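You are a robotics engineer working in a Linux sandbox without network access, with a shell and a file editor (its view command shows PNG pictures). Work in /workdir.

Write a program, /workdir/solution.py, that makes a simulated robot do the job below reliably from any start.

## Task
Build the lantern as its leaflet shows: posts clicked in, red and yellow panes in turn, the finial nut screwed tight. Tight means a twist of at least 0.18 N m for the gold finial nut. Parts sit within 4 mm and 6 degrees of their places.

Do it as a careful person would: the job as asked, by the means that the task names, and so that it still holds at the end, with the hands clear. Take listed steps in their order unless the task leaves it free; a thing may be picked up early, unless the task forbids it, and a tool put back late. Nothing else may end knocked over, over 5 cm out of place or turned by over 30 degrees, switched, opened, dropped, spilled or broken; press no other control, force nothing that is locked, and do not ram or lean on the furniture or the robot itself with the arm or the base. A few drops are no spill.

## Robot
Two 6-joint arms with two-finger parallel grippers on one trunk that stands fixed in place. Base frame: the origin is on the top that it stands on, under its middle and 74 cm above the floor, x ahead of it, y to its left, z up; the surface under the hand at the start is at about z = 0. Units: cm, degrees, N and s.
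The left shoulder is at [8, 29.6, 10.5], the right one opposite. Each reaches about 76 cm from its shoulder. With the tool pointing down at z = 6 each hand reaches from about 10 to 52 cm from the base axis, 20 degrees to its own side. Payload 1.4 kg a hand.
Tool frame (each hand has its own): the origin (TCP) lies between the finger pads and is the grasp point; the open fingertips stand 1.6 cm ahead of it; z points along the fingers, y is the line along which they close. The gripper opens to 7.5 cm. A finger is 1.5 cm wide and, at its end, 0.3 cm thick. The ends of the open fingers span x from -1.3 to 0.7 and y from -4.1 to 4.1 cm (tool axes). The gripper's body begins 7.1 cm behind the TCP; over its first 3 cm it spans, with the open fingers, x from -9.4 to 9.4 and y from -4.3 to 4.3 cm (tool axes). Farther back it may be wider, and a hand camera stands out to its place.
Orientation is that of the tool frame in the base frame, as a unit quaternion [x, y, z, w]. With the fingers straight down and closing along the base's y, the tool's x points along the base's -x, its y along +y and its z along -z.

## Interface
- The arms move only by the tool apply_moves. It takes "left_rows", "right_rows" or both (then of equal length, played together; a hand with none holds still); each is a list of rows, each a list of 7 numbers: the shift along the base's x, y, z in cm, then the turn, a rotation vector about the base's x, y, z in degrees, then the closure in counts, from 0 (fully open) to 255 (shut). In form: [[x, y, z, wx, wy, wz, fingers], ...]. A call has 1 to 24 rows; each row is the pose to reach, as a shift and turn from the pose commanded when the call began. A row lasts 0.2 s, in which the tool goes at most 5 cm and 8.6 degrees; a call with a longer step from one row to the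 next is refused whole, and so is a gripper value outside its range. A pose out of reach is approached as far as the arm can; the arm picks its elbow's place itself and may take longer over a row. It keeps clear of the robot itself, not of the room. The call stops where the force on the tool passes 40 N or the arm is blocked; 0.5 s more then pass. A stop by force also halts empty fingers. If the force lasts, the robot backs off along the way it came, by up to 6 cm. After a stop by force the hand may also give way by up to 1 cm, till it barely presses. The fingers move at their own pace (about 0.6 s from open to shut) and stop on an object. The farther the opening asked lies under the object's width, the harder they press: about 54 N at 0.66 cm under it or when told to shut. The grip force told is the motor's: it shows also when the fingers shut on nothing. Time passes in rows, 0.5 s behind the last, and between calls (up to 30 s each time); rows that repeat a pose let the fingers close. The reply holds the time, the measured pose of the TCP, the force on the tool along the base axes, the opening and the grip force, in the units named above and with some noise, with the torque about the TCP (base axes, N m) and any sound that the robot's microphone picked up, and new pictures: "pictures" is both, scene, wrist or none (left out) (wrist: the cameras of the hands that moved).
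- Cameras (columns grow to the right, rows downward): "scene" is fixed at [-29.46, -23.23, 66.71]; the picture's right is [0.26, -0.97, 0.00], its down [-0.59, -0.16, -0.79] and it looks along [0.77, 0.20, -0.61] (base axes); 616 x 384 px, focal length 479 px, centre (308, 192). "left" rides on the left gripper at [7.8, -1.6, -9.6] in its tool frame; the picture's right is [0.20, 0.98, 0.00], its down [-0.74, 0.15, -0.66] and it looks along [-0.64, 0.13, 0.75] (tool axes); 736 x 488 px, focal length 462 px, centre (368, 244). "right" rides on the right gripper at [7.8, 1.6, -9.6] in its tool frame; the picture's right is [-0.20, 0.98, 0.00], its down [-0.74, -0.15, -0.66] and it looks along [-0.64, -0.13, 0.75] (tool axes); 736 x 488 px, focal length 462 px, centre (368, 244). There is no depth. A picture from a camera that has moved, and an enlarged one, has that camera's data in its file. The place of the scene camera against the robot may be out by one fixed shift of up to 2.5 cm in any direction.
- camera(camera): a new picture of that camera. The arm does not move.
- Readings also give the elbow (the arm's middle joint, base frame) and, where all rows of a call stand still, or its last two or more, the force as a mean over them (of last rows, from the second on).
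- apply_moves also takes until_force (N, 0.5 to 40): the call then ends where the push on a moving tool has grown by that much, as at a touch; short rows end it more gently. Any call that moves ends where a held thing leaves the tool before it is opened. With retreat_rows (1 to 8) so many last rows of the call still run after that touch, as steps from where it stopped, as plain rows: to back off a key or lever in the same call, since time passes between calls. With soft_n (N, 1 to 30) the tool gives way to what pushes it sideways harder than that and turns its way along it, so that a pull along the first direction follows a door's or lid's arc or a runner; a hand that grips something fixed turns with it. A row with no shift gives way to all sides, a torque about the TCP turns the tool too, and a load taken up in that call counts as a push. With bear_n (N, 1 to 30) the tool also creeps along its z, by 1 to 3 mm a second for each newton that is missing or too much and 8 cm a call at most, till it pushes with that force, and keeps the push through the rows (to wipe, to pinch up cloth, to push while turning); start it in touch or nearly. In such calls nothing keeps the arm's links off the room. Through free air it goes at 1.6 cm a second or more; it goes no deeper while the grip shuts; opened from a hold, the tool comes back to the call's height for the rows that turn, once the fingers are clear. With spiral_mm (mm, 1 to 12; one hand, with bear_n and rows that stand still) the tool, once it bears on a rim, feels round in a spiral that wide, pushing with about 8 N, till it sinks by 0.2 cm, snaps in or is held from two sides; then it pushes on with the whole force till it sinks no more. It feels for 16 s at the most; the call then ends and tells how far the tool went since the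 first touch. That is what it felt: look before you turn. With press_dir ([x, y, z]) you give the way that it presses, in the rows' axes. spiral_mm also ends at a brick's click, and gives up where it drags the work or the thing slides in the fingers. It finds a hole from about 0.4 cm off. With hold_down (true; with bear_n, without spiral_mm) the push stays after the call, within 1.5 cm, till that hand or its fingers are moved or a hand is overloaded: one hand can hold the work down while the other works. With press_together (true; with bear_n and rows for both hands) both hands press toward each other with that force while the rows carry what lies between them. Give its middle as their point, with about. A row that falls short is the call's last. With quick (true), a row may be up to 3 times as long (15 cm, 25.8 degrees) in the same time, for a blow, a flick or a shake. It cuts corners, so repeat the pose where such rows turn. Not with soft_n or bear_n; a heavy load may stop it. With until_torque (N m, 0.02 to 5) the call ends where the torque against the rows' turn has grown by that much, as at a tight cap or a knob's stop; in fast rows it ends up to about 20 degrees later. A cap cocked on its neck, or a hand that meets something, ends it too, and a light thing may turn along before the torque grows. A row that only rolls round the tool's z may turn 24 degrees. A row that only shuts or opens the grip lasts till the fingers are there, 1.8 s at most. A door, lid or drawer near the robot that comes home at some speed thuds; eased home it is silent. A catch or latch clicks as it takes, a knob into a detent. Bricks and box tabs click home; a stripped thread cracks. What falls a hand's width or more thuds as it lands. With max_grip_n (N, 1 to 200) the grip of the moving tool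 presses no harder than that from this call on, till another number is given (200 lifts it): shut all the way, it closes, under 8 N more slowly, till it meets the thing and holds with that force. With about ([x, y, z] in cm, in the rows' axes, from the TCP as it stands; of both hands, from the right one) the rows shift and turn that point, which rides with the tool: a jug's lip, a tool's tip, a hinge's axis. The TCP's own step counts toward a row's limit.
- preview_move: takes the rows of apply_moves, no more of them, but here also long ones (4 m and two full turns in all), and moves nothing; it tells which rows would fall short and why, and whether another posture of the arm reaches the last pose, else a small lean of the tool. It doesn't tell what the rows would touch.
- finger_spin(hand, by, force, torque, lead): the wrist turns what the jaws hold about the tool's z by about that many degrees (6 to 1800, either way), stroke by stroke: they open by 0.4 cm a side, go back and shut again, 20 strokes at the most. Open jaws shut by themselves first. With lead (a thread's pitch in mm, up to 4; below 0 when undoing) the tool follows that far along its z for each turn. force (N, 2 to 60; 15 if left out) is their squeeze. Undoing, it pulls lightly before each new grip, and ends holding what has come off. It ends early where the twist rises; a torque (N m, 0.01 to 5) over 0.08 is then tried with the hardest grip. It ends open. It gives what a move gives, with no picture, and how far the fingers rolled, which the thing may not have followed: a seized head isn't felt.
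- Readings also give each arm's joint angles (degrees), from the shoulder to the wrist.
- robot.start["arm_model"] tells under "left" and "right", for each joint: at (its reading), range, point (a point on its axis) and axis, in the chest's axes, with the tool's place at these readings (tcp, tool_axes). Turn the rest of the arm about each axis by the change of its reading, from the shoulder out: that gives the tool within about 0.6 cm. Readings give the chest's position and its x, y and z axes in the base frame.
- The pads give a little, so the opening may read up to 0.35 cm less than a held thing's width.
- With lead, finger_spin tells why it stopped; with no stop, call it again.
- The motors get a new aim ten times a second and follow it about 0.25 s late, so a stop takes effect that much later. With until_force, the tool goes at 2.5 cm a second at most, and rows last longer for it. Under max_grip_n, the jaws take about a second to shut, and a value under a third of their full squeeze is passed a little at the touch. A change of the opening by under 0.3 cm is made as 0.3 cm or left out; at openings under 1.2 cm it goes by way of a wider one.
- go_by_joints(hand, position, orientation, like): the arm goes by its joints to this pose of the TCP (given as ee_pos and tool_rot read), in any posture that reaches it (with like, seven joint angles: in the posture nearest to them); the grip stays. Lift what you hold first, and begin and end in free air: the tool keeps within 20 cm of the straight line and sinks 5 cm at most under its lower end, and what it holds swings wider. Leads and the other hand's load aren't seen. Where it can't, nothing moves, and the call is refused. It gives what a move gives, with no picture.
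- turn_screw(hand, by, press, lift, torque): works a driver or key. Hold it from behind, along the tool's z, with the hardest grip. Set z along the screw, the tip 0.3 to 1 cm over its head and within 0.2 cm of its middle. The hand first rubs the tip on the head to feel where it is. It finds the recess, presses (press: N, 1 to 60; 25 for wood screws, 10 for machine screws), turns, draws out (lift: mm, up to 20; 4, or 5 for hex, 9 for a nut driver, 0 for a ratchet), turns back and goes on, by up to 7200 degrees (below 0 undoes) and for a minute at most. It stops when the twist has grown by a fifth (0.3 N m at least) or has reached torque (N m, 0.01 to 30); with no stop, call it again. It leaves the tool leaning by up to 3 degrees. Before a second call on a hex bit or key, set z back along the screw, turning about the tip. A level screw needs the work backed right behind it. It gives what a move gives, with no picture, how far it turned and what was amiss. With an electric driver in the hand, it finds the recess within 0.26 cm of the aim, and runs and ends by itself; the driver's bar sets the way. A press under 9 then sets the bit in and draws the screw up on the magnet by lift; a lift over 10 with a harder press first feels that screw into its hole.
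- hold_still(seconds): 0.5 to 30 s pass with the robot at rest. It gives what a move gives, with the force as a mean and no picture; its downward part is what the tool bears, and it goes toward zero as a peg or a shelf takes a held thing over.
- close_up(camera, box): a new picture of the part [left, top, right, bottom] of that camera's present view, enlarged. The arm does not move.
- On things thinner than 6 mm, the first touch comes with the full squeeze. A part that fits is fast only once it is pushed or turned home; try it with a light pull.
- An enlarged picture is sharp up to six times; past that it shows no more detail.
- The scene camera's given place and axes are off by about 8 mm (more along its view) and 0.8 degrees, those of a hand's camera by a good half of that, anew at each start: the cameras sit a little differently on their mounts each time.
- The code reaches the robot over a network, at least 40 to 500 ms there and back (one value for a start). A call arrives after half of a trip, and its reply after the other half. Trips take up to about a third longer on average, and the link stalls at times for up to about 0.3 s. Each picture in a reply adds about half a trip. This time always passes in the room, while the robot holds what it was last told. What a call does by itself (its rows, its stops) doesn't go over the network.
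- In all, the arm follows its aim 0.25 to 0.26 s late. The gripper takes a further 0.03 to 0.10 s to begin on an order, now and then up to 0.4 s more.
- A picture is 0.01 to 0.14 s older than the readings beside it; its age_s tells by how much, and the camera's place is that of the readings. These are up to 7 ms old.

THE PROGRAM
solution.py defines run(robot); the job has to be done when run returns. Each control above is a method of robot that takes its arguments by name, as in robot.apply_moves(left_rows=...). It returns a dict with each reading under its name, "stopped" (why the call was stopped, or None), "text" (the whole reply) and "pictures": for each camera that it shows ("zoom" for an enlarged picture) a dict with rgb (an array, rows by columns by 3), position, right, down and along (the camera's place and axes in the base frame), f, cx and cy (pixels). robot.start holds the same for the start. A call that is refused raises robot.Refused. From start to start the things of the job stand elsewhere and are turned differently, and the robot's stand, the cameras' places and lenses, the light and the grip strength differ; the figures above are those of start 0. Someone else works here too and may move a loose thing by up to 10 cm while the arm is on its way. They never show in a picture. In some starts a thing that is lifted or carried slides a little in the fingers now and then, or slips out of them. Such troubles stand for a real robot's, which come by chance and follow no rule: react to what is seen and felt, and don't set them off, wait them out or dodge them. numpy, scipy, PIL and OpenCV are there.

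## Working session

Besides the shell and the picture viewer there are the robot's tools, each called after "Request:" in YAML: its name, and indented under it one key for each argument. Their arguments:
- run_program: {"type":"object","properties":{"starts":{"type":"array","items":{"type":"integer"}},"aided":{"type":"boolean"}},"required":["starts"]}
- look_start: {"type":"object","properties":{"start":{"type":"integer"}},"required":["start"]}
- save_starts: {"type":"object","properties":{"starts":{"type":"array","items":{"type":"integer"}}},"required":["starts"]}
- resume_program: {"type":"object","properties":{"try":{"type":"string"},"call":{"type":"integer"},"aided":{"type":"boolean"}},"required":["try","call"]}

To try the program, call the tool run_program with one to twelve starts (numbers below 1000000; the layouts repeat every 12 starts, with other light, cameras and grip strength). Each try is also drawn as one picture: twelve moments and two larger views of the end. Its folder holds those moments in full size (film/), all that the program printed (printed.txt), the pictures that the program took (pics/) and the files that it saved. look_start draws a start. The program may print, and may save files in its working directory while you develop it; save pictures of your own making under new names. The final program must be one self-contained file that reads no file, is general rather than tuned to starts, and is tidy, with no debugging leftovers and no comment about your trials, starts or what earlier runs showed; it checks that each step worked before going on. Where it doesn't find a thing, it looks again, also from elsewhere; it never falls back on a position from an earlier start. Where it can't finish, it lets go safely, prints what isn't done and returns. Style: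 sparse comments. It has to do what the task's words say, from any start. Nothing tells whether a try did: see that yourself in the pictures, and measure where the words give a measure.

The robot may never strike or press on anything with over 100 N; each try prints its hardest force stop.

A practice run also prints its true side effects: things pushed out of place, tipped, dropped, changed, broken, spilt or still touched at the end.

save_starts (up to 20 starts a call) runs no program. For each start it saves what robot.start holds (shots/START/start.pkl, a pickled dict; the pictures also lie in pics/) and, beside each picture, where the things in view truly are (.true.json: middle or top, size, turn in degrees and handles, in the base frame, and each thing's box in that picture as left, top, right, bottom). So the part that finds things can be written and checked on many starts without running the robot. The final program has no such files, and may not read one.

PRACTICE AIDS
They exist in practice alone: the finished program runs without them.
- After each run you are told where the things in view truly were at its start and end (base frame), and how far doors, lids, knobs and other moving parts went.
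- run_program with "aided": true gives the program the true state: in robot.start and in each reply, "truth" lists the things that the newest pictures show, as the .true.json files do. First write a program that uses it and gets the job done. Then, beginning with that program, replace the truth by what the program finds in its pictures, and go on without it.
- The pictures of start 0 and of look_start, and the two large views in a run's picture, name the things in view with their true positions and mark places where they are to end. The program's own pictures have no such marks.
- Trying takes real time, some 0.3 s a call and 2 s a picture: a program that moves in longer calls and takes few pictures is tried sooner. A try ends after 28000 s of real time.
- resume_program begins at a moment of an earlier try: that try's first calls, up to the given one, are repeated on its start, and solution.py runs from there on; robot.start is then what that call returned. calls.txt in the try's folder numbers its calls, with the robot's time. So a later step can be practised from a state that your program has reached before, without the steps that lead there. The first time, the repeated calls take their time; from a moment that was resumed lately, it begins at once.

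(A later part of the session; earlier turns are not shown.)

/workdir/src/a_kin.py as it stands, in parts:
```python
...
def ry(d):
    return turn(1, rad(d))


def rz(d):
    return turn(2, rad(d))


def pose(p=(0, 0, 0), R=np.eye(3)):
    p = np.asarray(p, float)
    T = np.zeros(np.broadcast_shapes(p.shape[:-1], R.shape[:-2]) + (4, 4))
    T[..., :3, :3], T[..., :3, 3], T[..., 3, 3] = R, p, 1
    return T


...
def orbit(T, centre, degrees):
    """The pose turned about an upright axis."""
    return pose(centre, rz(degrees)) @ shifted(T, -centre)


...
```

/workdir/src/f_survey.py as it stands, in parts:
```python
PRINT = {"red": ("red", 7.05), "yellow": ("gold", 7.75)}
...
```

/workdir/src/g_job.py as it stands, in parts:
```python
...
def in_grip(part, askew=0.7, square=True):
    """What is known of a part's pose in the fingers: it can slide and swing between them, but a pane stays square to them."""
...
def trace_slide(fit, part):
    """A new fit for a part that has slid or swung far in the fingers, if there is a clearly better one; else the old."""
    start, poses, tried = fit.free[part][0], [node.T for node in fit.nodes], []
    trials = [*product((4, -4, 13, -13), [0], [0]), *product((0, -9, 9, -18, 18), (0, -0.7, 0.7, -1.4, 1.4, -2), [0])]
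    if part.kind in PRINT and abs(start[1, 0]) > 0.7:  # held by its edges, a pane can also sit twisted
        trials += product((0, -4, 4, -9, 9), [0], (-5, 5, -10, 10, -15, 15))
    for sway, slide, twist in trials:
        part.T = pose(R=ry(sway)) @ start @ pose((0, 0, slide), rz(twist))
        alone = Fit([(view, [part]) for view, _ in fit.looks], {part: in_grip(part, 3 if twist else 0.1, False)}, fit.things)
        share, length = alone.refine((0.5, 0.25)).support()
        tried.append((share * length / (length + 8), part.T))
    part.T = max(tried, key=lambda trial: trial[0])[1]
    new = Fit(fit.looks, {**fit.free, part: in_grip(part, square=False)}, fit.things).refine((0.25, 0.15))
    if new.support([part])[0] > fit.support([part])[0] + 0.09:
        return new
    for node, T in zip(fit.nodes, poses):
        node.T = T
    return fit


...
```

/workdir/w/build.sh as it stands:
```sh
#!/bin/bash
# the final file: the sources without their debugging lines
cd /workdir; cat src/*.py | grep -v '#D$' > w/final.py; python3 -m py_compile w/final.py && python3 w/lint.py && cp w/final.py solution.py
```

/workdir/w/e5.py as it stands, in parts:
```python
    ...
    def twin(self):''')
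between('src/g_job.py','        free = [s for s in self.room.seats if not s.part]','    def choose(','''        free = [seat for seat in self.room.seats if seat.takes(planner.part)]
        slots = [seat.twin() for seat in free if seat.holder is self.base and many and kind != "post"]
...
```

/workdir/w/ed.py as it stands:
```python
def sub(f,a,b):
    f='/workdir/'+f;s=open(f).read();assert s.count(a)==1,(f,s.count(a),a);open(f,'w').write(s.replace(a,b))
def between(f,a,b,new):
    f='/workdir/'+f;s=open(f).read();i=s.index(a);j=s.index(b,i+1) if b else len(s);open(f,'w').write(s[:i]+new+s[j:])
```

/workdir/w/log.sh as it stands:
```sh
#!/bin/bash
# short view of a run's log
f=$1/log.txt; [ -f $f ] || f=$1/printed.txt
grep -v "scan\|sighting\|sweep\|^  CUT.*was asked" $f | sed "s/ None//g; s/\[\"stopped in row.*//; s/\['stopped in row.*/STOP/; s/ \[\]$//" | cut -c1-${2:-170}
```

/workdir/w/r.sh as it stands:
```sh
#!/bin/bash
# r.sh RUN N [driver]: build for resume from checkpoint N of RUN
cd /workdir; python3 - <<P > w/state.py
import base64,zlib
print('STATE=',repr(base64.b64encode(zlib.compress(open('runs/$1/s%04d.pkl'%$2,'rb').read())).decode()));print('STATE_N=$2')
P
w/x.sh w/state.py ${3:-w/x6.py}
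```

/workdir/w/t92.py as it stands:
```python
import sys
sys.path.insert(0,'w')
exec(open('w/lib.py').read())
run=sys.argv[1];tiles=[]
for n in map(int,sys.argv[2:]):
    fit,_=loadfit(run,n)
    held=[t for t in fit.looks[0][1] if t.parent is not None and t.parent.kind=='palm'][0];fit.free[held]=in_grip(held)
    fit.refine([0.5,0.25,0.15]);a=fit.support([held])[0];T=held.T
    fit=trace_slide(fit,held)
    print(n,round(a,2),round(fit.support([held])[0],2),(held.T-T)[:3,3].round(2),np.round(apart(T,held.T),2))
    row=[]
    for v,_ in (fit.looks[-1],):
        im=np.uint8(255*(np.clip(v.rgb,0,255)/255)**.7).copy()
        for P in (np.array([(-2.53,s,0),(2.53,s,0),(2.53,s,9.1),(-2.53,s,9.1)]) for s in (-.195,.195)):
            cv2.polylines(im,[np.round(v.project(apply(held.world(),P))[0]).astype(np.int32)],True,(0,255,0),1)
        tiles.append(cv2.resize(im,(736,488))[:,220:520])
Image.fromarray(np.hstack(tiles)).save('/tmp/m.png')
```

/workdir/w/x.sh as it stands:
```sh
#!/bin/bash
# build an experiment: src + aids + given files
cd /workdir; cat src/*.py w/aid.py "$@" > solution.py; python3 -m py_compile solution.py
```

```bash
cd /workdir && grep -n "def orbit" -A6 src/a_kin.py && python3 - <<'P'
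import sys
sys.path.insert(0,'w')
from ed import *
sub('src/g_job.py','''    trials = [*product((4, -4, 13, -13), [0], [0]), *product((0, -9, 9, -18, 18), (0, -0.7, 0.7, -1.4, 1.4, -2), [0])]
    if part.kind in PRINT and abs(start[1, 0]) > 0.7:  # held by its edges, a pane can also sit twisted
        trials += product((0, -4, 4, -9, 9), [0], (-5, 5, -10, 10, -15, 15))
    for sway, slide, twist in trials:
        part.T = pose(R=ry(sway)) @ start @ pose((0, 0, slide), rz(twist))
''','''    trials = [(sway, np.eye(4), 0.1) for sway in (4, -4, 13, -13)]
    trials += [(sway, pose((0, 0, z)), 0.1) for sway, z in product((0, -9, 9, -18, 18), (0, -0.7, 0.7, -1.4, 1.4, -2))]
    if part.kind in PRINT and abs(start[1, 0]) > 0.7:  # held by its edges, a pane can also sit twisted
        trials += [(sway, orbit(np.eye(4), np.array([x, 0, 0]), twist), 3)
                   for sway, x, twist in product((0, -5, 5), (-2.5, 0, 2.5), (-6, 6, -13, 13))]
    for sway, change, askew in trials:
        part.T = pose(R=ry(sway)) @ start @ change
''')
sub('src/g_job.py','{part: in_grip(part, 3 if twist else 0.1, False)}','{part: in_grip(part, askew, False)}')
P
time python3 w/t92.py runs/060_start11 916 964 1703 1719; w/log.sh runs/060_start11 200 | sed -n 420,545p | cut -c1-170 | grep -v "^ *$" | head -60
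```

```text
77:def orbit(T, centre, degrees):
78-    """The pose turned about an upright axis."""
79-    return pose(centre, rz(degrees)) @ shifted(T, -centre)
80-
81-
82-def angle(a, b):
83-    return deg(np.arctan2(norm(np.cross(a, b)), np.dot(a, b)))
916 0.62 0.97 [ 0.09  0.01 -0.28] [0.3  6.64]
964 0.7 0.96 [ 0.15 -0.03 -0.25] [0.3  6.18]
1703 0.6 1.0 [ 0.17 -0.03 -0.22] [0.28 7.97]
1719 0.54 0.99 [ 0.28 -0.04 -0.47] [ 0.55 14.12]
  print [ 29.06 172.  ] [143.2 175. ]
  print [148.78 175.  ] [ 26.23 174.  ]
  heap red [ 7.85 -6.06  0.99] [0.94 0.79]
FOUND red [ 7.9 -6.2  1.6] tilt 104 head -88 ([8.9, -6.2, 1.3], 1.0, 103)
CHECKPOINT 818 t=1630
SHOVE red left [ 5.13 -9.16  2.29] [4.62 2.26 0.  ]
  [824] touch [-0.   -0.08  0.53] left lag [ 1.  -1.2  0.5] F [-0.9  1.6  0.6] tq [ 0.02 -0.03 -0.01] w 0.0
  [825] touch [0.02 0.08 0.37] left lag [ 1.3 -0.4  0.3] F [ 0.7 -2.3 -0.1] tq [ 0.07 -0.02 -0.02] w 0.0
  [826] touch [-0.01  0.    0.21] left lag [ 1.2 -0.4  0.4] F [ 0.5 -3.4  0.2] tq [ 0.05 -0.1   0.04] w 0.0
  [827] touch [-0.06 -0.01  0.18] left lag [ 0.6 -0.4  1.6] F [-0.8  6.6 -0.2] tq [-0.03 -0.01 -0.01] w 0.0
  [828] touch [ 0.06 -0.12  0.12] left lag [ 1.2 -1.6  2.5] F [-1.7  5.5  2. ] tq [-0.04 -0.08 -0.03] w 0.0
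  [829] touch [-0.08 -0.11  0.1 ] left lag [ 0.3 -2.7  3.9] F [ 3.1 -5.9  5.7] tq [ 0.1  -0.01  0.01] w 0.0
  [831] shoved [4.3 2.2 0.3] left lag [ 0.1 -2.4  1.5] F [-2.9  4.6 -0.8] tq [-0.05  0.07  0.09] w 0.0
  review base 0.86 [0.2 0.1] [0.9 0.9 0.6 0.7 1.  0.9 0.5 0.9 0.9]
  review pane rack 0.95 [0.3 0.1] [1.  0.9 1.  0.9 1. ]
  review post rack 0.87 [0.2 0.2] [0.9]
  review roof 0.9 [0.2 0.1] [0.9]
  review nut 0.83 [0.2 1.6] [0.9]
  seat red [52.78 10.15  0.46] 0.0
  seat red [52.08 -4.84  0.46] 0.0
  seat red [30.56 -2.48  1.05] 0.05388119118597043
  seat red [41.12 -4.94  1.03] 0.0
  print [ 52.49 100.  ] [ 54.02 100.  ]
  print [ 54.66 100.  ] [ 51.78 100.  ]
  print [ 61.79 100.  ] [ 22.72 100.  ]
  print [ 22.71 100.  ] [ 61.95 100.  ]
  print [ 0. 85.] [ 36.59 100.  ]
  print [ 36.59 100.  ] [ 0. 85.]
  print [  0. 100.] [ 49.42 100.  ]
  print [ 51.7 100. ] [  0. 100.]
  print [ 75.18 100.  ] [19.49 50.  ]
  print [ 0. 50.] [ 79.44 100.  ]
  print [184.04 200.  ] [ 34.85 200.  ]
  print [ 37.63 200.  ] [181.92 200.  ]
  heap red [10.38 -4.59  1.38] [0.9  0.78]
FOUND red [10.4 -4.8  1.7] tilt 103 head -57 ([11.3, -5.0, 1.5], 31.0, 103)
CHECKPOINT 863 t=1743
RED DETOUR [12. -6.  0.] -11.7 right lean 19.0 5.0
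  [866] glance red: 1.00:40 all 1.00:40 palm(2.8,0.1) red(1.3,0.2)
  [868] fix red: 1.00:159 all 1.00:159 palm(4.1,1.0) red(1.8,0.1)
  [871] fix red: 0.99:167 all 0.99:167 palm(0.6,0.1) red(0.2,0.1)
  [874] touch [ 0.12 -0.11  0.3 ] right lag [1.  0.3 1.5] F [0.2 1.4 1.7] tq [-0.04  0.02 -0.01] w 6.77
  [875] touch [-0.03 -0.05  0.07] right lag [ 0.7 -0.2  0.6] F [0.3 0.3 1.2] tq [-0.05  0.01 -0.01] w 6.77
  [876] touch [ 0.1   0.06 -0.09] right lag [1.7 0.5 0.6] F [ 0.1 -0.4  1.9] tq [-0.03 -0.01 -0.05] w 6.77
  [877] touch [-0.05  0.06 -0.1 ] right lag [1.2 1.1 1.9] F [ 1.2 -0.8 10.9] tq [-0.37  0.35  0.05] w 6.75
  [878] touch [ 0.01  0.04 -0.15] right lag [1.3 1.5 3. ] F [-0.5 -3.  11.9] tq [-0.31  0.31  0.13] w 6.75
  [879] closed right lag [-3.6 -2.2  1.2] F [ 0.4 -1.5 11.7] tq [-0.34  0.25  0.07] w 5.15
  [883] lower -0.1 at [ 0.14 -0.1   0.15] right lag [ 2.1 -0.5  4.3] F [-2.8 -2.2 19.1] tq [ 0.28 -0.2  -0.03] w 5.04
CHECKPOINT 885 t=1785
RED DETOUR [52.8 10.1  0.5] -11.3 right lean 30.0 60.0
  [889] fix red: 0.71:84 all 0.71:84 palm(3.3,0.1) red(1.1,2.6)
  [892] fix red: 0.70:121 all 0.70:121 palm(3.5,0.1) red(0.6,0.1)
  [896] touch [-0.05 -0.03  0.39] right lag [0.9 0.1 0.9] F [ 2.6  1.5 -0.3] tq [0.01 0.02 0.01] w 6.84
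  [897] touch [0.01 0.01 0.33] right lag [1.  0.1 1.8] F [0.6 0.5 1.6] tq [-0.06 -0.02 -0.02] w 6.84
  [898] touch [-0.04  0.    0.21] right lag [0.6 0.2 2.2] F [ 0.2 -0.3  1.9] tq [0.02 0.   0.01] w 6.84
  [899] touch [0.   0.02 0.19] right lag [0.7 0.3 3.4] F [-1.4 -2.4  4.1] tq [-0.15  0.08  0.05] w 6.84
  [900] touch [-0.04  0.02  0.17] right lag [0.3 0.5 4.7] F [ 2.4 -6.2  8.9] tq [-0.32  0.15  0.18] w 6.84
  [901] closed right lag [-2.6 -0.4  4.5] F [-0.1 -2.   4.1] tq [-0.17  0.02  0.04] w 5.06
  watch 572 14.5 [[25. 15. 23.]] [-38.   8.  85.  61.  14.  -1.]
  slid [0.31 0.42] [ 1.7 11.3]
real	0m7.244s
user	0m7.624s
sys	0m0.073s
```

```bash
cd /workdir && cp -r src w/src_bak20 && for r in 060_start0 060_start4; do w/log.sh runs/$r 160 | grep -n "CHECKPOINT\|Setback" | tail -32 | head -14; done; cat w/x6.py; cat w/x16.py
```

```text
356:CHECKPOINT 815 t=1480
370:CHECKPOINT 853 t=1528
383:CHECKPOINT 893 t=1581
389:Setback: test drop yellow
416:CHECKPOINT 943 t=1698
438:CHECKPOINT 976 t=1790
450:CHECKPOINT 1000 t=1851
471:CHECKPOINT 1061 t=1937
484:CHECKPOINT 1100 t=1990
491:Setback: test drop roof
528:CHECKPOINT 1277 t=2430
529:Setback: no roof is to be seen
569:CHECKPOINT 1430 t=2826
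570:Setback: no roof is to be seen
421:Setback: test drop yellow
437:CHECKPOINT 991 t=1762
450:CHECKPOINT 1023 t=1824
464:CHECKPOINT 1060 t=1889
487:CHECKPOINT 1096 t=1994
497:CHECKPOINT 1117 t=2048
508:CHECKPOINT 1140 t=2111
526:CHECKPOINT 1184 t=2176
539:CHECKPOINT 1223 t=2234
546:Setback: test drop roof
581:CHECKPOINT 1400 t=2696
582:Setback: no roof is to be seen
616:CHECKPOINT 1560 t=3138
617:Setback: no roof is to be seen
class Done(BaseException): pass
_run=run
import builtins
def print(*a,**k):
    if 'offline' not in vars(TAP[0]):
        with open('log.txt','a') as f: builtins.print(*a,file=f)
    if str(a[0]).startswith(('Setback','Giving','Not done','The lantern','cpu','  PRESS','A post')): builtins.print(*[str(x)[:160] for x in a[:4]],'[%d]'%TAP[0].n)
_pe=traceback.print_exc
traceback.print_exc=lambda **k:print('Setback-TB',traceback.format_exc()[-1500:])
def run(robot):
    robot=Tap(robot)
    try:
        if 'STATE' in globals():
            job=loads(zlib.decompress(base64.b64decode(STATE)),robot);robot.n=STATE_N
            fresh=globals().get('upgrade');fresh and fresh(job)
            job.build()
        else: _run(robot)
    except Done: pass
    except Exception: traceback.print_exc()
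    print('cpu',round(time.process_time()),'MB',__import__('resource').getrusage(0).ru_maxrss//1024,'calls',robot.n,'pics',robot.pics,'t',robot.last['time'])
def peek(job,tag): pass
def nut_hook(*a): pass
# drops as the real ones come: a few rows into the first travel
_rng=np.random.default_rng(int(time.time()*1000)%100000)
COUNT=Counter();WHEN={'post':(int(_rng.integers(1,7)),),'red':(int(_rng.integers(1,4)),),'yellow':(int(_rng.integers(1,4)),),'roof':(1,),'nut':(int(_rng.integers(1,4)),)};ARMED=[None]
_take=Job.take
def take(self,part,plan):
    _take(self,part,plan);COUNT[part.kind]+=1
    ARMED[0]=int(_rng.integers(3,11)) if COUNT[part.kind] in WHEN.get(part.kind,()) else None
Job.take=take
_play=Arm.play
def play(self,poses,**o):
    if ARMED[0] is not None and self.held and traceback.extract_stack()[-2].name=='travel':
        u,ARMED[0]=ARMED[0],None;poses=list(poses);_play(self,poses[:u])
        part,self.held=self.held,None;print('DROP',part.kind,part.place.round(1));self.room.lose(part);SEEN.clear();self.jaws(self.span+1.5);self.robot.hold_still(seconds=1.5)
        raise Trouble('test drop '+part.kind)
    return _play(self,poses,**o)
Arm.play=play
```

```bash
cd /workdir && w/r.sh 060_start0 1277
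```

```text
(no output)
```

Request:
resume_program:
  try: "060_start0"
  call: 1277

```text
start 0: the program ran to its end; ended at 3320 s after 389 calls; force stops 0; side effects: none; picture: runs/061_start0/film.png
truly, at the start (base frame, cm): lantern base middle [36.1, -14.3, 7.2], turned 63.0 degrees; red lantern pane middle [54.3, -3.2, 5.1], turned 3.0 degrees; yellow lantern pane middle [62.9, -2.8, 5.1], turned 3.0 degrees; red lantern pane middle [62.5, 4.7, 5.1], turned 3.0 degrees; yellow lantern pane middle [53.9, 4.2, 5.1], turned 3.0 degrees; red lantern pane middle [53.6, 11.7, 5.1], turned 3.0 degrees; yellow lantern pane middle [62.2, 12.2, 5.1], turned 3.0 degrees; ring light middle [19.6, 14.4, 2.2], turned -33.0 degrees; lantern roof middle [35.4, 17.9, 1.9], turned 0.0 degrees; lantern post middle [10.4, -12.5, 5.3], turned 1.0 degrees; lantern post middle [17.4, -12.4, 5.3], turned 1.0 degrees; lantern post middle [10.3, -5.5, 5.3], turned 1.0 degrees; lantern post middle [17.3, -5.4, 5.3], turned 1.0 degrees; lantern post middle [10.2, 1.5, 5.3], turned 1.0 degrees; lantern post middle [17.2, 1.6, 5.3], turned 1.0 degrees; gold finial nut middle [33.0, 5.2, 1.3], turned -111.0 degrees
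truly, at the end (base frame, cm): lantern base middle [36.0, -14.3, 7.2], turned 62.0 degrees; yellow lantern pane middle [30.7, -17.5, 5.7], turned -58.0 degrees; red lantern pane middle [30.7, -11.4, 5.7], turned -118.0 degrees; lantern roof middle [36.0, -14.3, 11.6], turned 2.0 degrees; lantern post middle [28.8, -14.5, 5.9], turned 3.0 degrees; lantern post middle [32.6, -20.6, 5.9], turned -28.0 degrees; lantern post middle [32.2, -8.2, 5.9], turned 8.0 degrees; gold finial nut middle [36.0, -14.3, 15.3], turned 148.0 degrees; lantern leaflet middle [36.0, 37.1, 13.3], turned 0.0 degrees; post holder middle [13.8, -5.5, 1.0], turned 1.0 degrees
Setback: no roof is to be seen [1277]
Setback: no nut is to be seen [1466]
cpu 80 MB 276 [1666]
```

```bash
cd /workdir; w/log.sh runs/061_start0 170 | grep -v "touch\|  print\|  seat" | head -90
```

```text
CHECKPOINT 1277 t=2430
Setback: no roof is to be seen
  review base 0.78 [0.1 0.1] [0.7 0.9 1.  1.  1.  0.5 0.9 1.  0.7 0.9 0.9 0.5 0.9 1. ]
  review pane rack 0.95 [0.1 0.1] [1.]
  review post rack 0.93 [0.1 0.2] [1.]
  heap roof [38.02  7.06  0.9 ] [0.82]
FOUND roof [38.1  7.   1.5] tilt 11 head 27
  heap nut [33.55  5.45 -0.75] [0.21 0.05 0.03]
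NOTFOUND nut [35.   6.9  1.6] tilt 100 head -113
  heap nut [35.89 -7.99  8.76] [0.39 0.3  0.3 ]
  heap nut [36.94 -6.45  7.25] [0.38 0.34 0.31]
  heap nut [37.14 -6.94  1.26] [0.18 0.13 0.13]
  heap nut [35.7  -7.92  1.75] [0.27 0.24 0.22]
NOTFOUND nut [35.   6.9  1.6] tilt 100 head -113
  heap nut [ 42.2  -16.98   8.75] [0.39 0.37 0.37]
NOTFOUND nut [35.   6.9  1.6] tilt 100 head -113
  heap nut [43.1  -2.72 -1.23] [0.05 0.04 0.03]
NOTFOUND nut [35.   6.9  1.6] tilt 100 head -113
  heap nut [ 30.13 -16.05   2.75] [0.28 0.2  0.2 ]
NOTFOUND nut [35.   6.9  1.6] tilt 100 head -113
CHECKPOINT 1438 t=2846
ROOF  [ 36.7 -14.5   9.8] 11.4 right lean 20.0 30.0
  [1441] glance roof: 0.90:143 all 0.90:143 palm(1.7,0.3) roof(0.1,0.0)
  [1443] fix roof: 0.83:195 all 0.83:195 palm(2.0,0.3) roof(0.1,0.0)
  [1446] fix roof: 0.89:197 all 0.89:197 palm(0.5,0.1) roof(0.3,0.0)
  [1448] closed right lag [1.2 1.1 2.1] F [ 0.4 -0.1  3.8] tq [-0.06  0.09  0.05] w 3.7
  watch 566 12.6 [[ 7.  7. 35.]] [-59. -18.  93.  62.  -9. -55.]
  [1454] fix base: 0.00:0/0.86:189 all 0.86:189 | 0.77:94/0.92:143 all 0.86:433 palm(1.3,0.6) palm(3.6,0.7) roof(1.0,0.8) base(0.3,0.0)
  [1460] fix base: 0.00:0/0.87:189 all 0.87:189 | 0.76:94/0.86:136 all 0.82:396 | 0.67:136/0.85:220 all 0.80:682 palm(0.4,0.1) palm(0.3,0.1) roof(0.1,0.1) base(0.2,0.0)
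  miss [0.03 0.15]
  [1461] lower 2.8 at [0.02 0.05 2.83] right lag [-2.1 -0.  -0.8] F [2.7 0.4 0.9] tq [0.03 0.07 0.04] w 3.7
  [1462] lower -0.1 at [-0.    0.07  0.17] right lag [-2.3  0.6  1.3] F [2.9 0.8 6. ] tq [0.11 0.38 0.12] w 3.7
  [1466] fix base: 0.00:0 all 0.80:187 | 0.63:112 all 0.77:428 palm(1.1,0.4) palm(2.3,0.4) base(0.2,0.1)
  confirm roof [  0.83 400.7 ] 0.23 1.8
CHECKPOINT 1466 t=2884
Setback: no nut is to be seen
  review base 0.8 [0.1 0.1] [0.7 0.3 0.9]
  review pane rack 0.92 [0.1 0.2] [0.9]
  review post rack 0.95 [0.4 0.1] [1.]
FOUND nut [35.4  6.   1.4] tilt 99 head -161
CHECKPOINT 1491 t=2954
NUT DETOUR [40.  8.  0.] 6.8 left lean 34.0 39.0
  [1494] glance nut: 0.90:103 all 0.90:103 palm(4.7,0.8) nut(2.0,0.0)
  [1496] fix nut: 0.86:117 all 0.86:117 palm(5.2,0.9) nut(2.1,0.6)
  [1498] fix nut: 0.91:113 all 0.91:113 palm(4.4,0.1) nut(0.6,1.1)
  [1502] closed left lag [ 0.1  0.5 -0.8] F [ 0.2 -0.4  0.2] tq [ 0.   -0.05  0.03] w 2.53
  [1506] lower -0.1 at [ 0.02  0.01 -0.09] left lag [-1.3  1.7  2. ] F [-0.5  0.1  1.6] tq [0.07 0.06 0.02] w 2.53
CHECKPOINT 1508 t=2990
NUT  [ 36.7 -14.5  13.9] 9.1 right lean 20.0 20.0
  [1514] fix nut: 0.92:93 all 0.92:93 palm(3.4,0.4) nut(3.4,1.2)
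  [1517] fix nut: 0.93:102 all 0.93:102 palm(0.4,0.0) nut(0.4,0.2)
  [1525] closed right lag [0.7 1.4 4. ] F [-2.  -0.5  4.8] tq [-0.02  0.02 -0.02] w 2.53
  watch 477 12.9 [[49. 12. 25.]] [-28.   0. 112.   5. -43. 104.]
  [1530] fix base: 0.00:0/0.80:46 all 0.91:209 | 0.41:26/0.70:21 all 0.78:327 palm(1.5,0.2) palm(2.8,0.8) nut(2.6,3.0) base(0.4,0.2)
  [1536] fix base: 0.00:0/0.71:42 all 0.89:208 | 0.35:25/0.66:15 all 0.78:313 | 0.56:1/0.74:51 all 0.67:228 palm(0.2,0.1) palm(0.2,0.0) nut(0.2,0.7) base(0.1,0.0)
  miss [0.13 0.58]
  [1550] first turn -60 65 free 0.13 right lag [-0.4 -0.5  1.8] F [-2.9 -5.2 -0.9] tq [0.2  0.02 0.09] w 2.49
  [1551] pull right lag [-0.6 -0.  -2.9] F [ -4.8  -3.3 -11.9] tq [ 0.04 -0.15  0.06] w 2.49
  strokes -65 65 [ 36.71 -14.45  14.07]
  [1558] turn 129 0 right lag [-1.3 -0.9  2.6] F [-4.1 -4.6 -0.8] tq [ 0.17 -0.02  0.05] w 2.51
  [1563] turn 129 129 right lag [-1.9 -0.8  3. ] F [-2.3 -3.4 -0.2] tq [0.08 0.06 0.08] w 2.49
  [1568] turn 129 259 right lag [-1.2 -1.1  2.2] F [-2.8 -4.2  0.2] tq [0.08 0.06 0.09] w 2.51
  [1573] turn 129 388 right lag [-1.3 -0.9  2.5] F [-1.  -1.9  1.6] tq [0.16 0.01 0.06] w 2.51
  [1578] turn 129 517 right lag [-1.3 -0.8  2.4] F [-5.3 -4.7 -0.5] tq [ 0.28 -0.25  0.08] w 2.51
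  [1583] turn 129 646 right lag [-1.3 -1.1  1.3] F [-3.8 -3.8  0.4] tq [ 0.13 -0.07  0.07] w 2.49
  [1588] turn 129 776 right lag [-1.1 -0.8  1.2] F [-5.4 -3.8  0. ] tq [ 0.35 -0.3   0.12] w 2.51
  [1593] turn 129 905 right lag [-1.4 -0.8  1.5] F [-4.7 -3.4  0.4] tq [ 0.12 -0.09  0.07] w 2.49
  [1598] turn 129 1034 right lag [-1.2 -0.9  1.4] F [-3.5 -3.6 -0.2] tq [ 0.09 -0.04  0.11] w 2.51
  [1603] turn 129 1163 right lag [-1.4 -1.   2. ] F [-2.8 -2.5  1.2] tq [-0.13  0.18  0.08] w 2.49
  [1608] turn 129 1292 right lag [-1.5 -0.8  1.2] F [-3.5 -4.   0. ] tq [ 0.13 -0.04  0.1 ] w 2.49
  [1613] turn 129 1422 right lag [-1.4 -0.7  1.5] F [-2.6 -3.3  0.9] tq [0.01 0.15 0.09] w 2.51
  [1618] turn 129 1551 right lag [-1.5 -0.8  1.4] F [-3.9 -4.1  0.4] tq [ 0.08 -0.07  0.04] w 2.49
  [1623] turn 129 1680 right lag [-1.1 -0.8  2.2] F [-3.8 -2.7  1.1] tq [0.   0.13 0.04] w 2.51
  [1628] turn 129 1809 right lag [-1.1 -0.7  1.1] F [-3.3 -3.8 -0.5] tq [ 0.17 -0.06  0.14] w 2.49
  CUT right 1633 q [ 27.  14.  81.  77.  13. -50.] tcp [ 36.46 -14.41  15.76] cam [ 33.33 -25.    23.13] elbow [13.29, -26.31, 36.23] F [-1.7 -0.5 -0.8] ["right joints al
  [1633] turn 16 1938 right lag [0. 0. 0.] F [-1.7 -0.5 -0.8] tq [-0.05 -0.13  0.03] w 2.51 STOP
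  [1634] tighten 47 0.08 right lag [-1.9 -0.3  2.1] F [1.8 1.8 7.5] tq [-0.05  0.05  0.22] w 2.51
  [1635] tighten 45 0.08 right lag [-1.9 -0.4  2. ] F [1.9 2.  7.3] tq [-0.09 -0.1   0.37] w 2.51
  [1636] tighten 43 0.08 right lag [-1.8 -0.2  1.9] F [-4.4 -0.8  2. ] tq [-0.08 -0.26  0.35] w 2.51
  [1637] tighten 41 0.08 right lag [-1.8 -0.2  2.1] F [2.2 0.8 7. ] tq [0.01 0.03 0.44] w 2.51
The nut's twist is 0.36 N m.
  [1644] fix base: 0.00:0 all 0.96:175 | 0.00:0 all 0.00:0 palm(1.7,0.1) palm(0.0,0.0) base(0.3,0.1)
  confirm nut [ 0.88 25.23] 0.31 1.8
  review base 0.85 [0.1 0.5] [0.7 0.7 0.9 0.9]
  review pane rack 0.93 [0.1 0.2] [0.9]
  review post rack 0.87 [0.6 0.1] [0.9]
cpu 80 MB 276 calls 1666 pics 102 t 3319.5
```

View /workdir/runs/061_start0/film.png

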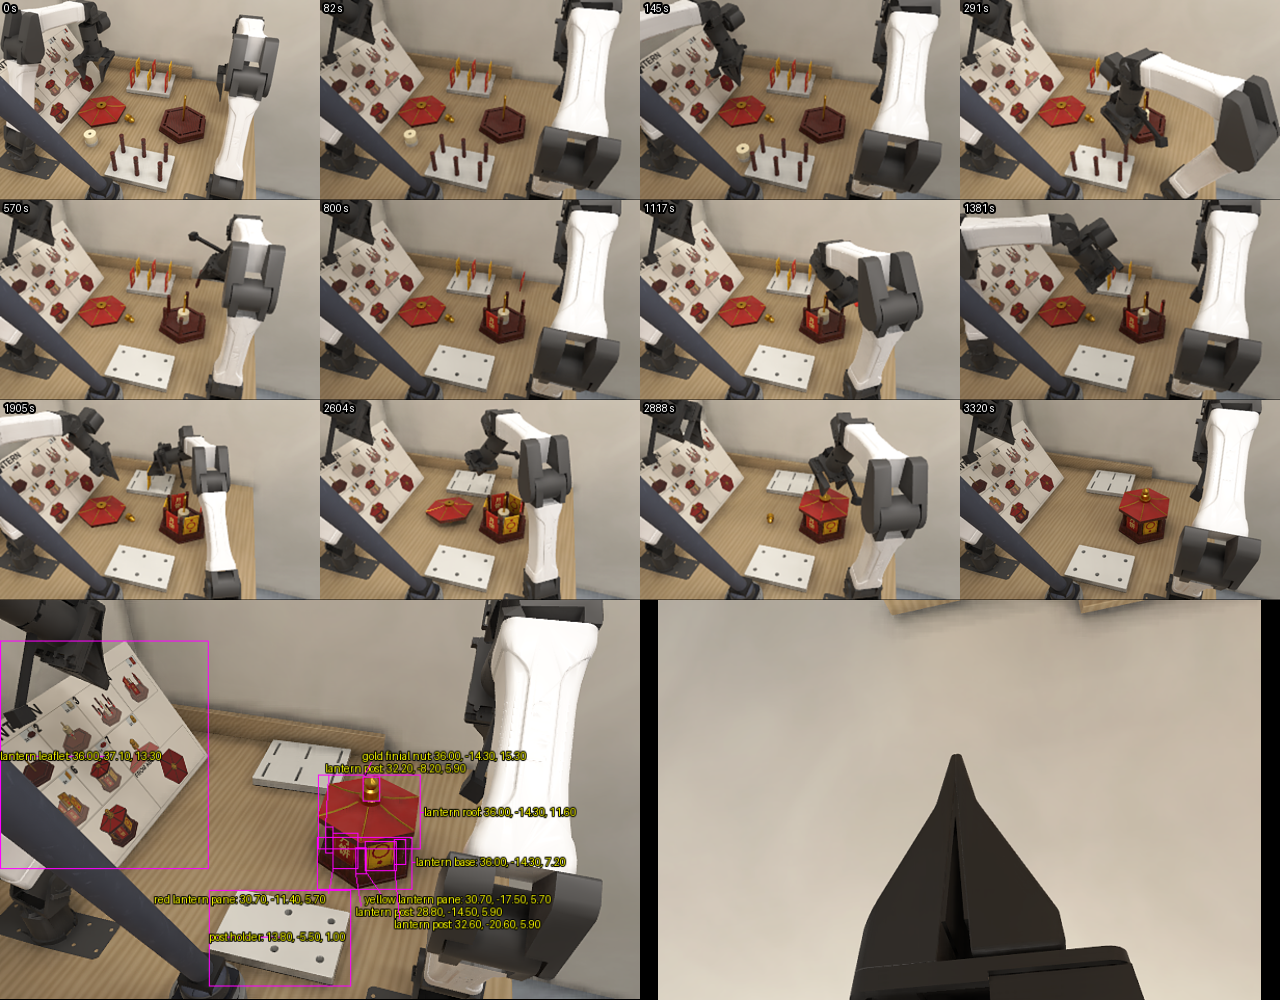

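```bash
cd /workdir && w/build.sh && wc solution.py && cp solution.py w/final_v2.py && grep -n "#" solution.py | cut -c1-170 && cat src/h_run.py
```

```text
undefined []
once ['run']
lines 2285 longest 138
  2285  14774 117278 solution.py
23:# ---------------------------------------------------------------- geometry
104:# -------------------------------------------------------------- kinematics
146:# ------------------------------------------------------------------ shapes
148:# Brightness, redness and yellowness of each material against the table's (see tone).
231:# The ring's faces are bright only where they look up, so it has a shape for standing, lying and standing upside down.
237:# ------------------------------------------------------------------ vision
546:# ------------------------------------------------------------ keeping clear
548:# Upright bodies of each thing: half sizes in x and y, bottom, top, corner radius. The widest ones are six-sided.
657:# -------------------------------------------------------------------- arms
1007:# --------------------------------------------------------------- searching
1078:# A stencil lists points that have, or have not, a colour. It is tried at each heading; a match stands for one of the poses.
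1175:# ------------------------------------------------------ grasps and regrasps
1713:# ----------------------------------------------------------------- handling
1715:# Points that the watching hand should see, from the mouth of each seat.
1742:    if part.kind in PRINT and abs(start[1, 0]) > 0.7:  # held by its edges, a pane can also sit twisted


def run(robot):
    job = Job(robot)
    try:
        job.build()
    except (Trouble, ValueError, robot.Refused) as trouble:
        print("Giving up:", trouble)
    job.leave()
    left = [seat.kind for seat in job.open_seats()] if job.steps else ["the whole lantern"]
    print("Not done: " + ", ".join(left) if left else "The lantern is built.")
```

Request:
run_program:
  starts: [383,384,385,386,387,388]

```text
start 383: the program ran to its end; ended at 1322 s after 974 calls; force stops 0; side effects: none; picture: runs/062_start383/film.png
truly, at the start (base frame, cm): lantern base middle [36.0, -7.0, 7.2], turned -14.0 degrees; red lantern pane middle [52.5, -5.3, 5.1], turned -3.0 degrees; yellow lantern pane middle [61.1, -5.8, 5.1], turned -3.0 degrees; red lantern pane middle [61.5, 1.7, 5.1], turned -3.0 degrees; yellow lantern pane middle [52.9, 2.2, 5.1], turned -3.0 degrees; red lantern pane middle [53.4, 9.7, 5.1], turned -3.0 degrees; yellow lantern pane middle [61.9, 9.2, 5.1], turned -3.0 degrees; ring light middle [3.1, 14.7, 2.2], turned 36.0 degrees; lantern roof middle [34.2, 16.7, 1.9], turned -1.0 degrees; lantern post middle [13.0, 0.5, 5.3], turned 4.0 degrees; lantern post middle [20.0, 0.9, 5.3], turned 4.0 degrees; lantern post middle [12.5, 7.5, 5.3], turned 4.0 degrees; lantern post middle [19.5, 7.9, 5.3], turned 4.0 degrees; lantern post middle [12.0, 14.5, 5.3], turned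 4.0 degrees; lantern post middle [19.0, 14.9, 5.3], turned 4.0 degrees; gold finial nut middle [16.2, -10.0, 1.3], turned 152.0 degrees
truly, at the end (base frame, cm): lantern base middle [35.8, -7.0, 7.2], turned -14.0 degrees; yellow lantern pane middle [31.2, -2.4, 5.7], turned 46.0 degrees; red lantern pane middle [29.8, -8.7, 5.7], turned -75.0 degrees; yellow lantern pane middle [34.3, -12.8, 5.7], turned -14.0 degrees; lantern roof middle [35.8, -6.9, 11.6], turned -14.0 degrees; lantern post middle [30.8, -12.1, 5.9], turned -63.0 degrees; lantern post middle [33.8, -0.1, 5.9], turned -15.0 degrees; lantern post middle [28.8, -5.2, 5.9], turned 27.0 degrees; lantern post middle [37.7, -13.9, 5.9], turned -46.0 degrees; gold finial nut middle [35.8, -7.0, 15.3], turned 133.0 degrees; lantern leaflet middle [36.0, 37.1, 13.3], turned 0.0 degrees; post holder middle [16.0, 7.7, 1.0], turned 4.0 degrees
The nut's twist is 0.35 N m.
The lantern is built.

start 384: the program ran to its end; ended at 1134 s after 850 calls; force stops 0; side effects: none; picture: runs/062_start384/film.png
truly, at the start (base frame, cm): lantern base middle [36.1, -14.3, 7.2], turned 63.0 degrees; red lantern pane middle [54.3, -3.2, 5.1], turned 3.0 degrees; yellow lantern pane middle [62.9, -2.8, 5.1], turned 3.0 degrees; red lantern pane middle [62.5, 4.7, 5.1], turned 3.0 degrees; yellow lantern pane middle [53.9, 4.2, 5.1], turned 3.0 degrees; red lantern pane middle [53.6, 11.7, 5.1], turned 3.0 degrees; yellow lantern pane middle [62.2, 12.2, 5.1], turned 3.0 degrees; ring light middle [19.6, 14.4, 2.2], turned -33.0 degrees; lantern roof middle [35.4, 17.9, 1.9], turned 0.0 degrees; lantern post middle [10.4, -12.5, 5.3], turned 1.0 degrees; lantern post middle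 [17.4, -12.4, 5.3], turned 1.0 degrees; lantern post middle [10.3, -5.5, 5.3], turned 1.0 degrees; lantern post middle [17.3, -5.4, 5.3], turned 1.0 degrees; lantern post middle [10.2, 1.5, 5.3], turned 1.0 degrees; lantern post middle [17.2, 1.6, 5.3], turned 1.0 degrees; gold finial nut middle [33.0, 5.2, 1.3], turned -111.0 degrees
truly, at the end (base frame, cm): lantern base middle [35.6, -14.2, 7.2], turned 61.0 degrees; red lantern pane middle [35.7, -20.4, 5.7], turned 1.0 degrees; red lantern pane middle [41.0, -11.1, 5.7], turned -59.0 degrees; yellow lantern pane middle [35.6, -8.0, 5.7], turned 1.0 degrees; lantern roof middle [35.7, -14.2, 11.6], turned -59.0 degrees; lantern post middle [32.1, -20.5, 5.9], turned -60.0 degrees; lantern post middle [32.0, -8.0, 5.9], turned 1.0 degrees; lantern post middle [39.2, -7.9, 5.9], turned -41.0 degrees; lantern post middle [42.8, -14.1, 5.9], turned -49.0 degrees; gold finial nut middle [35.6, -14.2, 15.3], turned 170.0 degrees; lantern leaflet middle [36.0, 37.1, 13.3], turned 0.0 degrees; post holder middle [13.8, -5.5, 1.0], turned 1.0 degrees
The nut's twist is 0.33 N m.
The lantern is built.

start 385: the program ran to its end; ended at 1316 s after 887 calls; force stops 0; side effects: none; picture: runs/062_start385/film.png
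truly, at the start (base frame, cm): lantern base middle [19.8, -12.8, 7.2], turned 66.0 degrees; red lantern pane middle [28.9, -31.3, 5.1], turned -103.0 degrees; yellow lantern pane middle [26.9, -39.6, 5.1], turned -103.0 degrees; red lantern pane middle [34.2, -41.4, 5.1], turned -103.0 degrees; yellow lantern pane middle [36.2, -33.0, 5.1], turned -103.0 degrees; red lantern pane middle [43.5, -34.7, 5.1], turned -103.0 degrees; yellow lantern pane middle [41.5, -43.1, 5.1], turned -103.0 degrees; ring light middle [44.8, 6.5, 2.2], turned -24.0 degrees; lantern roof middle [47.3, -14.6, 1.9], turned -97.0 degrees; lantern post middle [18.2, 20.0, 5.3], turned -82.0 degrees; lantern post middle [19.2, 13.1, 5.3], turned -82.0 degrees; lantern post middle [25.1, 21.0, 5.3], turned -82.0 degrees; lantern post middle [26.1, 14.0, 5.3], turned -82.0 degrees; lantern post middle [33.0, 15.0, 5.3], turned -82.0 degrees; gold finial nut middle [14.4, 3.2, 1.3], turned 147.0 degrees; short gold divider middle [41.0, 29.9, 1.8], turned 0.0 degrees
truly, at the end (base frame, cm): lantern base middle [20.0, -12.2, 7.2], turned 63.0 degrees; red lantern pane middle [14.4, -9.4, 5.7], turned -117.0 degrees; yellow lantern pane middle [19.6, -5.9, 5.7], turned -176.0 degrees; lantern roof middle [19.8, -12.2, 11.6], turned -57.0 degrees; lantern post middle [23.2, -5.8, 5.9], turned -106.0 degrees; lantern post middle [16.0, -6.2, 5.9], turned -147.0 degrees; lantern post middle [12.8, -12.6, 5.9], turned 162.0 degrees; gold finial nut middle [20.0, -12.2, 15.3], turned 82.0 degrees; fork carton middle [26.0, 29.4, 2.8], turned -90.0 degrees; short gold divider middle [26.0, 33.4, 1.8], turned 0.0 degrees; long gold divider middle [33.5, 36.9, 1.8], turned 0.0 degrees; divider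 holder middle [33.5, 32.7, 0.7], turned -90.0 degrees; short gold divider middle [41.0, 29.9, 1.8], turned 0.0 degrees; pane holder middle [35.2, -37.2, 1.0], turned -103.0 degrees; post holder middle [25.6, 17.5, 1.0], turned -82.0 degrees; short gold divider middle [41.0, 33.4, 1.8], turned 0.0 degrees
The nut's twist is 0.34 N m.
The lantern is built.

start 386: the program ran to its end; ended at 1512 s after 867 calls; force stops 0; side effects: none; picture: runs/062_start386/film.png
truly, at the start (base frame, cm): lantern base middle [20.2, -7.9, 7.2], turned -54.0 degrees; red lantern pane middle [25.9, -26.9, 5.1], turned -97.0 degrees; yellow lantern pane middle [24.8, -35.5, 5.1], turned -97.0 degrees; red lantern pane middle [32.3, -36.4, 5.1], turned -97.0 degrees; yellow lantern pane middle [33.3, -27.8, 5.1], turned -97.0 degrees; red lantern pane middle [40.8, -28.7, 5.1], turned -97.0 degrees; yellow lantern pane middle [39.7, -37.3, 5.1], turned -97.0 degrees; lantern roof middle [42.7, -7.0, 1.9], turned -86.0 degrees; lantern post middle [29.5, 26.8, 5.3], turned -100.0 degrees; lantern post middle [28.3, 19.9, 5.3], turned -100.0 degrees; lantern post middle [36.4, 25.6, 5.3], turned -100.0 degrees; lantern post middle [35.2, 18.7, 5.3], turned -100.0 degrees; lantern post middle [43.3, 24.4, 5.3], turned -100.0 degrees; lantern post middle [42.1, 17.5, 5.3], turned -100.0 degrees; gold finial nut middle [4.4, 12.1, 1.3], turned -74.0 degrees; short gold divider middle [36.0, 34.9, 1.8], turned 0.0 degrees
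truly, at the end (base frame, cm): lantern base middle [20.4, -7.8, 7.2], turned -55.0 degrees; yellow lantern pane middle [26.0, -10.5, 5.7], turned 65.0 degrees; red lantern pane middle [14.7, -5.2, 5.7], turned 65.0 degrees; yellow lantern pane middle [19.8, -1.6, 5.7], turned -175.0 degrees; lantern roof middle [20.4, -7.9, 11.6], turned -54.0 degrees; lantern post middle [27.5, -7.2, 5.9], turned -124.0 degrees; lantern post middle [16.2, -1.9, 5.9], turned 167.0 degrees; lantern post middle [13.2, -8.5, 5.9], turned -165.0 degrees; gold finial nut middle [20.4, -7.8, 15.3], turned 7.0 degrees; fork carton middle [21.0, 34.4, 2.8], turned -90.0 degrees; short gold divider middle [21.0, 38.4, 1.8], turned 0.0 degrees; short gold divider middle [36.0, 34.9, 1.8], turned 0.0 degrees; divider holder middle [28.5, 37.7, 0.7], turned -90.0 degrees; long gold divider middle [28.5, 41.9, 1.8], turned 0.0 degrees; short gold divider middle [36.0, 38.4, 1.8], turned 0.0 degrees; post holder middle [35.8, 22.1, 1.0], turned -100.0 degrees
Setback: the nut lies otherwise than planned
Setback: the nut slipped out of the fingers
The nut's twist is 0.33 N m.
The lantern is built.

start 387: the program ran to its end; ended at 1341 s after 892 calls; force stops 0; side effects: none; picture: runs/062_start387/film.png
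truly, at the start (base frame, cm): lantern base middle [27.0, -8.0, 7.2], turned -124.0 degrees; red lantern pane middle [34.3, -26.3, 5.1], turned -93.0 degrees; yellow lantern pane middle [33.9, -34.9, 5.1], turned -93.0 degrees; red lantern pane middle [41.4, -35.3, 5.1], turned -93.0 degrees; yellow lantern pane middle [41.8, -26.7, 5.1], turned -93.0 degrees; red lantern pane middle [49.2, -27.0, 5.1], turned -93.0 degrees; yellow lantern pane middle [48.8, -35.6, 5.1], turned -93.0 degrees; ring light middle [51.3, 6.1, 2.2], turned 27.0 degrees; lantern roof middle [53.0, -11.0, 1.9], turned -90.0 degrees; lantern post middle [23.5, 23.6, 5.3], turned -85.0 degrees; lantern post middle [24.1, 16.7, 5.3], turned -85.0 degrees; lantern post middle [30.5, 24.2, 5.3], turned -85.0 degrees; lantern post middle [31.1, 17.2, 5.3], turned -85.0 degrees; lantern post middle [37.5, 24.8, 5.3], turned -85.0 degrees; lantern post middle [38.0, 17.8, 5.3], turned -85.0 degrees; gold finial nut middle [49.2, 13.9, 1.3], turned 10.0 degrees
truly, at the end (base frame, cm): lantern base middle [26.6, -8.0, 7.2], turned -124.0 degrees; lantern roof middle [26.6, -8.0, 11.6], turned -68.0 degrees; gold finial nut middle [26.6, -8.0, 15.3], turned 21.0 degrees; fork carton middle [31.0, 34.4, 2.8], turned -90.0 degrees; post holder middle [30.8, 20.7, 1.0], turned -85.0 degrees; pane holder middle [41.6, -31.0, 1.0], turned -93.0 degrees; divider holder middle [38.5, 37.7, 0.7], turned -90.0 degrees; short gold divider middle [46.0, 34.9, 1.8], turned 0.0 degrees; short gold divider middle [46.0, 38.4, 1.8], turned 0.0 degrees
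Setback: the red does not sit right
Setback: the nut slipped out of the fingers
The nut's twist is 0.32 N m.
The lantern is built.

start 388: the program ran to its end; ended at 1662 s after 1002 calls; force stops 0; side effects: none; picture: runs/062_start388/film.png
truly, at the start (base frame, cm): lantern base middle [23.4, -10.6, 7.2], turned 94.0 degrees; red lantern pane middle [29.9, -33.0, 5.1], turned -89.0 degrees; yellow lantern pane middle [30.0, -41.6, 5.1], turned -89.0 degrees; red lantern pane middle [37.5, -41.5, 5.1], turned -89.0 degrees; yellow lantern pane middle [37.4, -32.9, 5.1], turned -89.0 degrees; red lantern pane middle [44.9, -32.8, 5.1], turned -89.0 degrees; yellow lantern pane middle [45.0, -41.4, 5.1], turned -89.0 degrees; ring light middle [49.8, 14.5, 2.2], turned -154.0 degrees; lantern roof middle [47.8, -15.4, 1.9], turned -100.0 degrees; lantern post middle [26.4, 20.6, 5.3], turned -91.0 degrees; lantern post middle [33.4, 20.4, 5.3], turned -91.0 degrees; lantern post middle [33.3, 13.4, 5.3], turned -91.0 degrees; lantern post middle [40.4, 20.3, 5.3], turned -91.0 degrees; lantern post middle [40.3, 13.3, 5.3], turned -91.0 degrees; gold finial nut middle [44.3, 2.8, 1.3], turned 176.0 degrees; short gold divider middle [46.0, 29.9, 1.8], turned 0.0 degrees
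truly, at the end (base frame, cm): lantern base middle [22.8, -10.8, 7.2], turned 95.0 degrees; yellow lantern pane middle [19.3, -5.7, 5.7], turned 34.0 degrees; red lantern pane middle [25.6, -5.2, 5.7], turned -25.0 degrees; lantern roof middle [23.0, -10.8, 11.6], turned -85.0 degrees; lantern post middle [22.3, -3.7, 5.9], turned -107.0 degrees; lantern post middle [16.3, -7.8, 5.9], turned -147.0 degrees; lantern post middle [28.8, -6.7, 5.9], turned -126.0 degrees; gold finial nut middle [22.8, -10.8, 15.3], turned 32.0 degrees; fork carton middle [31.0, 29.4, 2.8], turned -90.0 degrees; short gold divider middle [31.0, 33.4, 1.8], turned 0.0 degrees; long gold divider middle [38.5, 36.9, 1.8], turned 0.0 degrees; pane holder middle [37.5, -37.2, 1.0], turned -89.0 degrees; divider holder middle [38.5, 32.7, 0.7], turned -90.0 degrees; post holder middle [33.4, 16.9, 1.0], turned -91.0 degrees; short gold divider middle [46.0, 29.9, 1.8], turned 0.0 degrees; short gold divider middle [46.0, 33.4, 1.8], turned 0.0 degrees
Setback: the ring is not seen where it was
Setback: the nut slipped out of the fingers
Setback: the nut slipped out of the fingers
Setback: the nut slipped out of the fingers
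The nut's twist is 0.39 N m.
The lantern is built.
```

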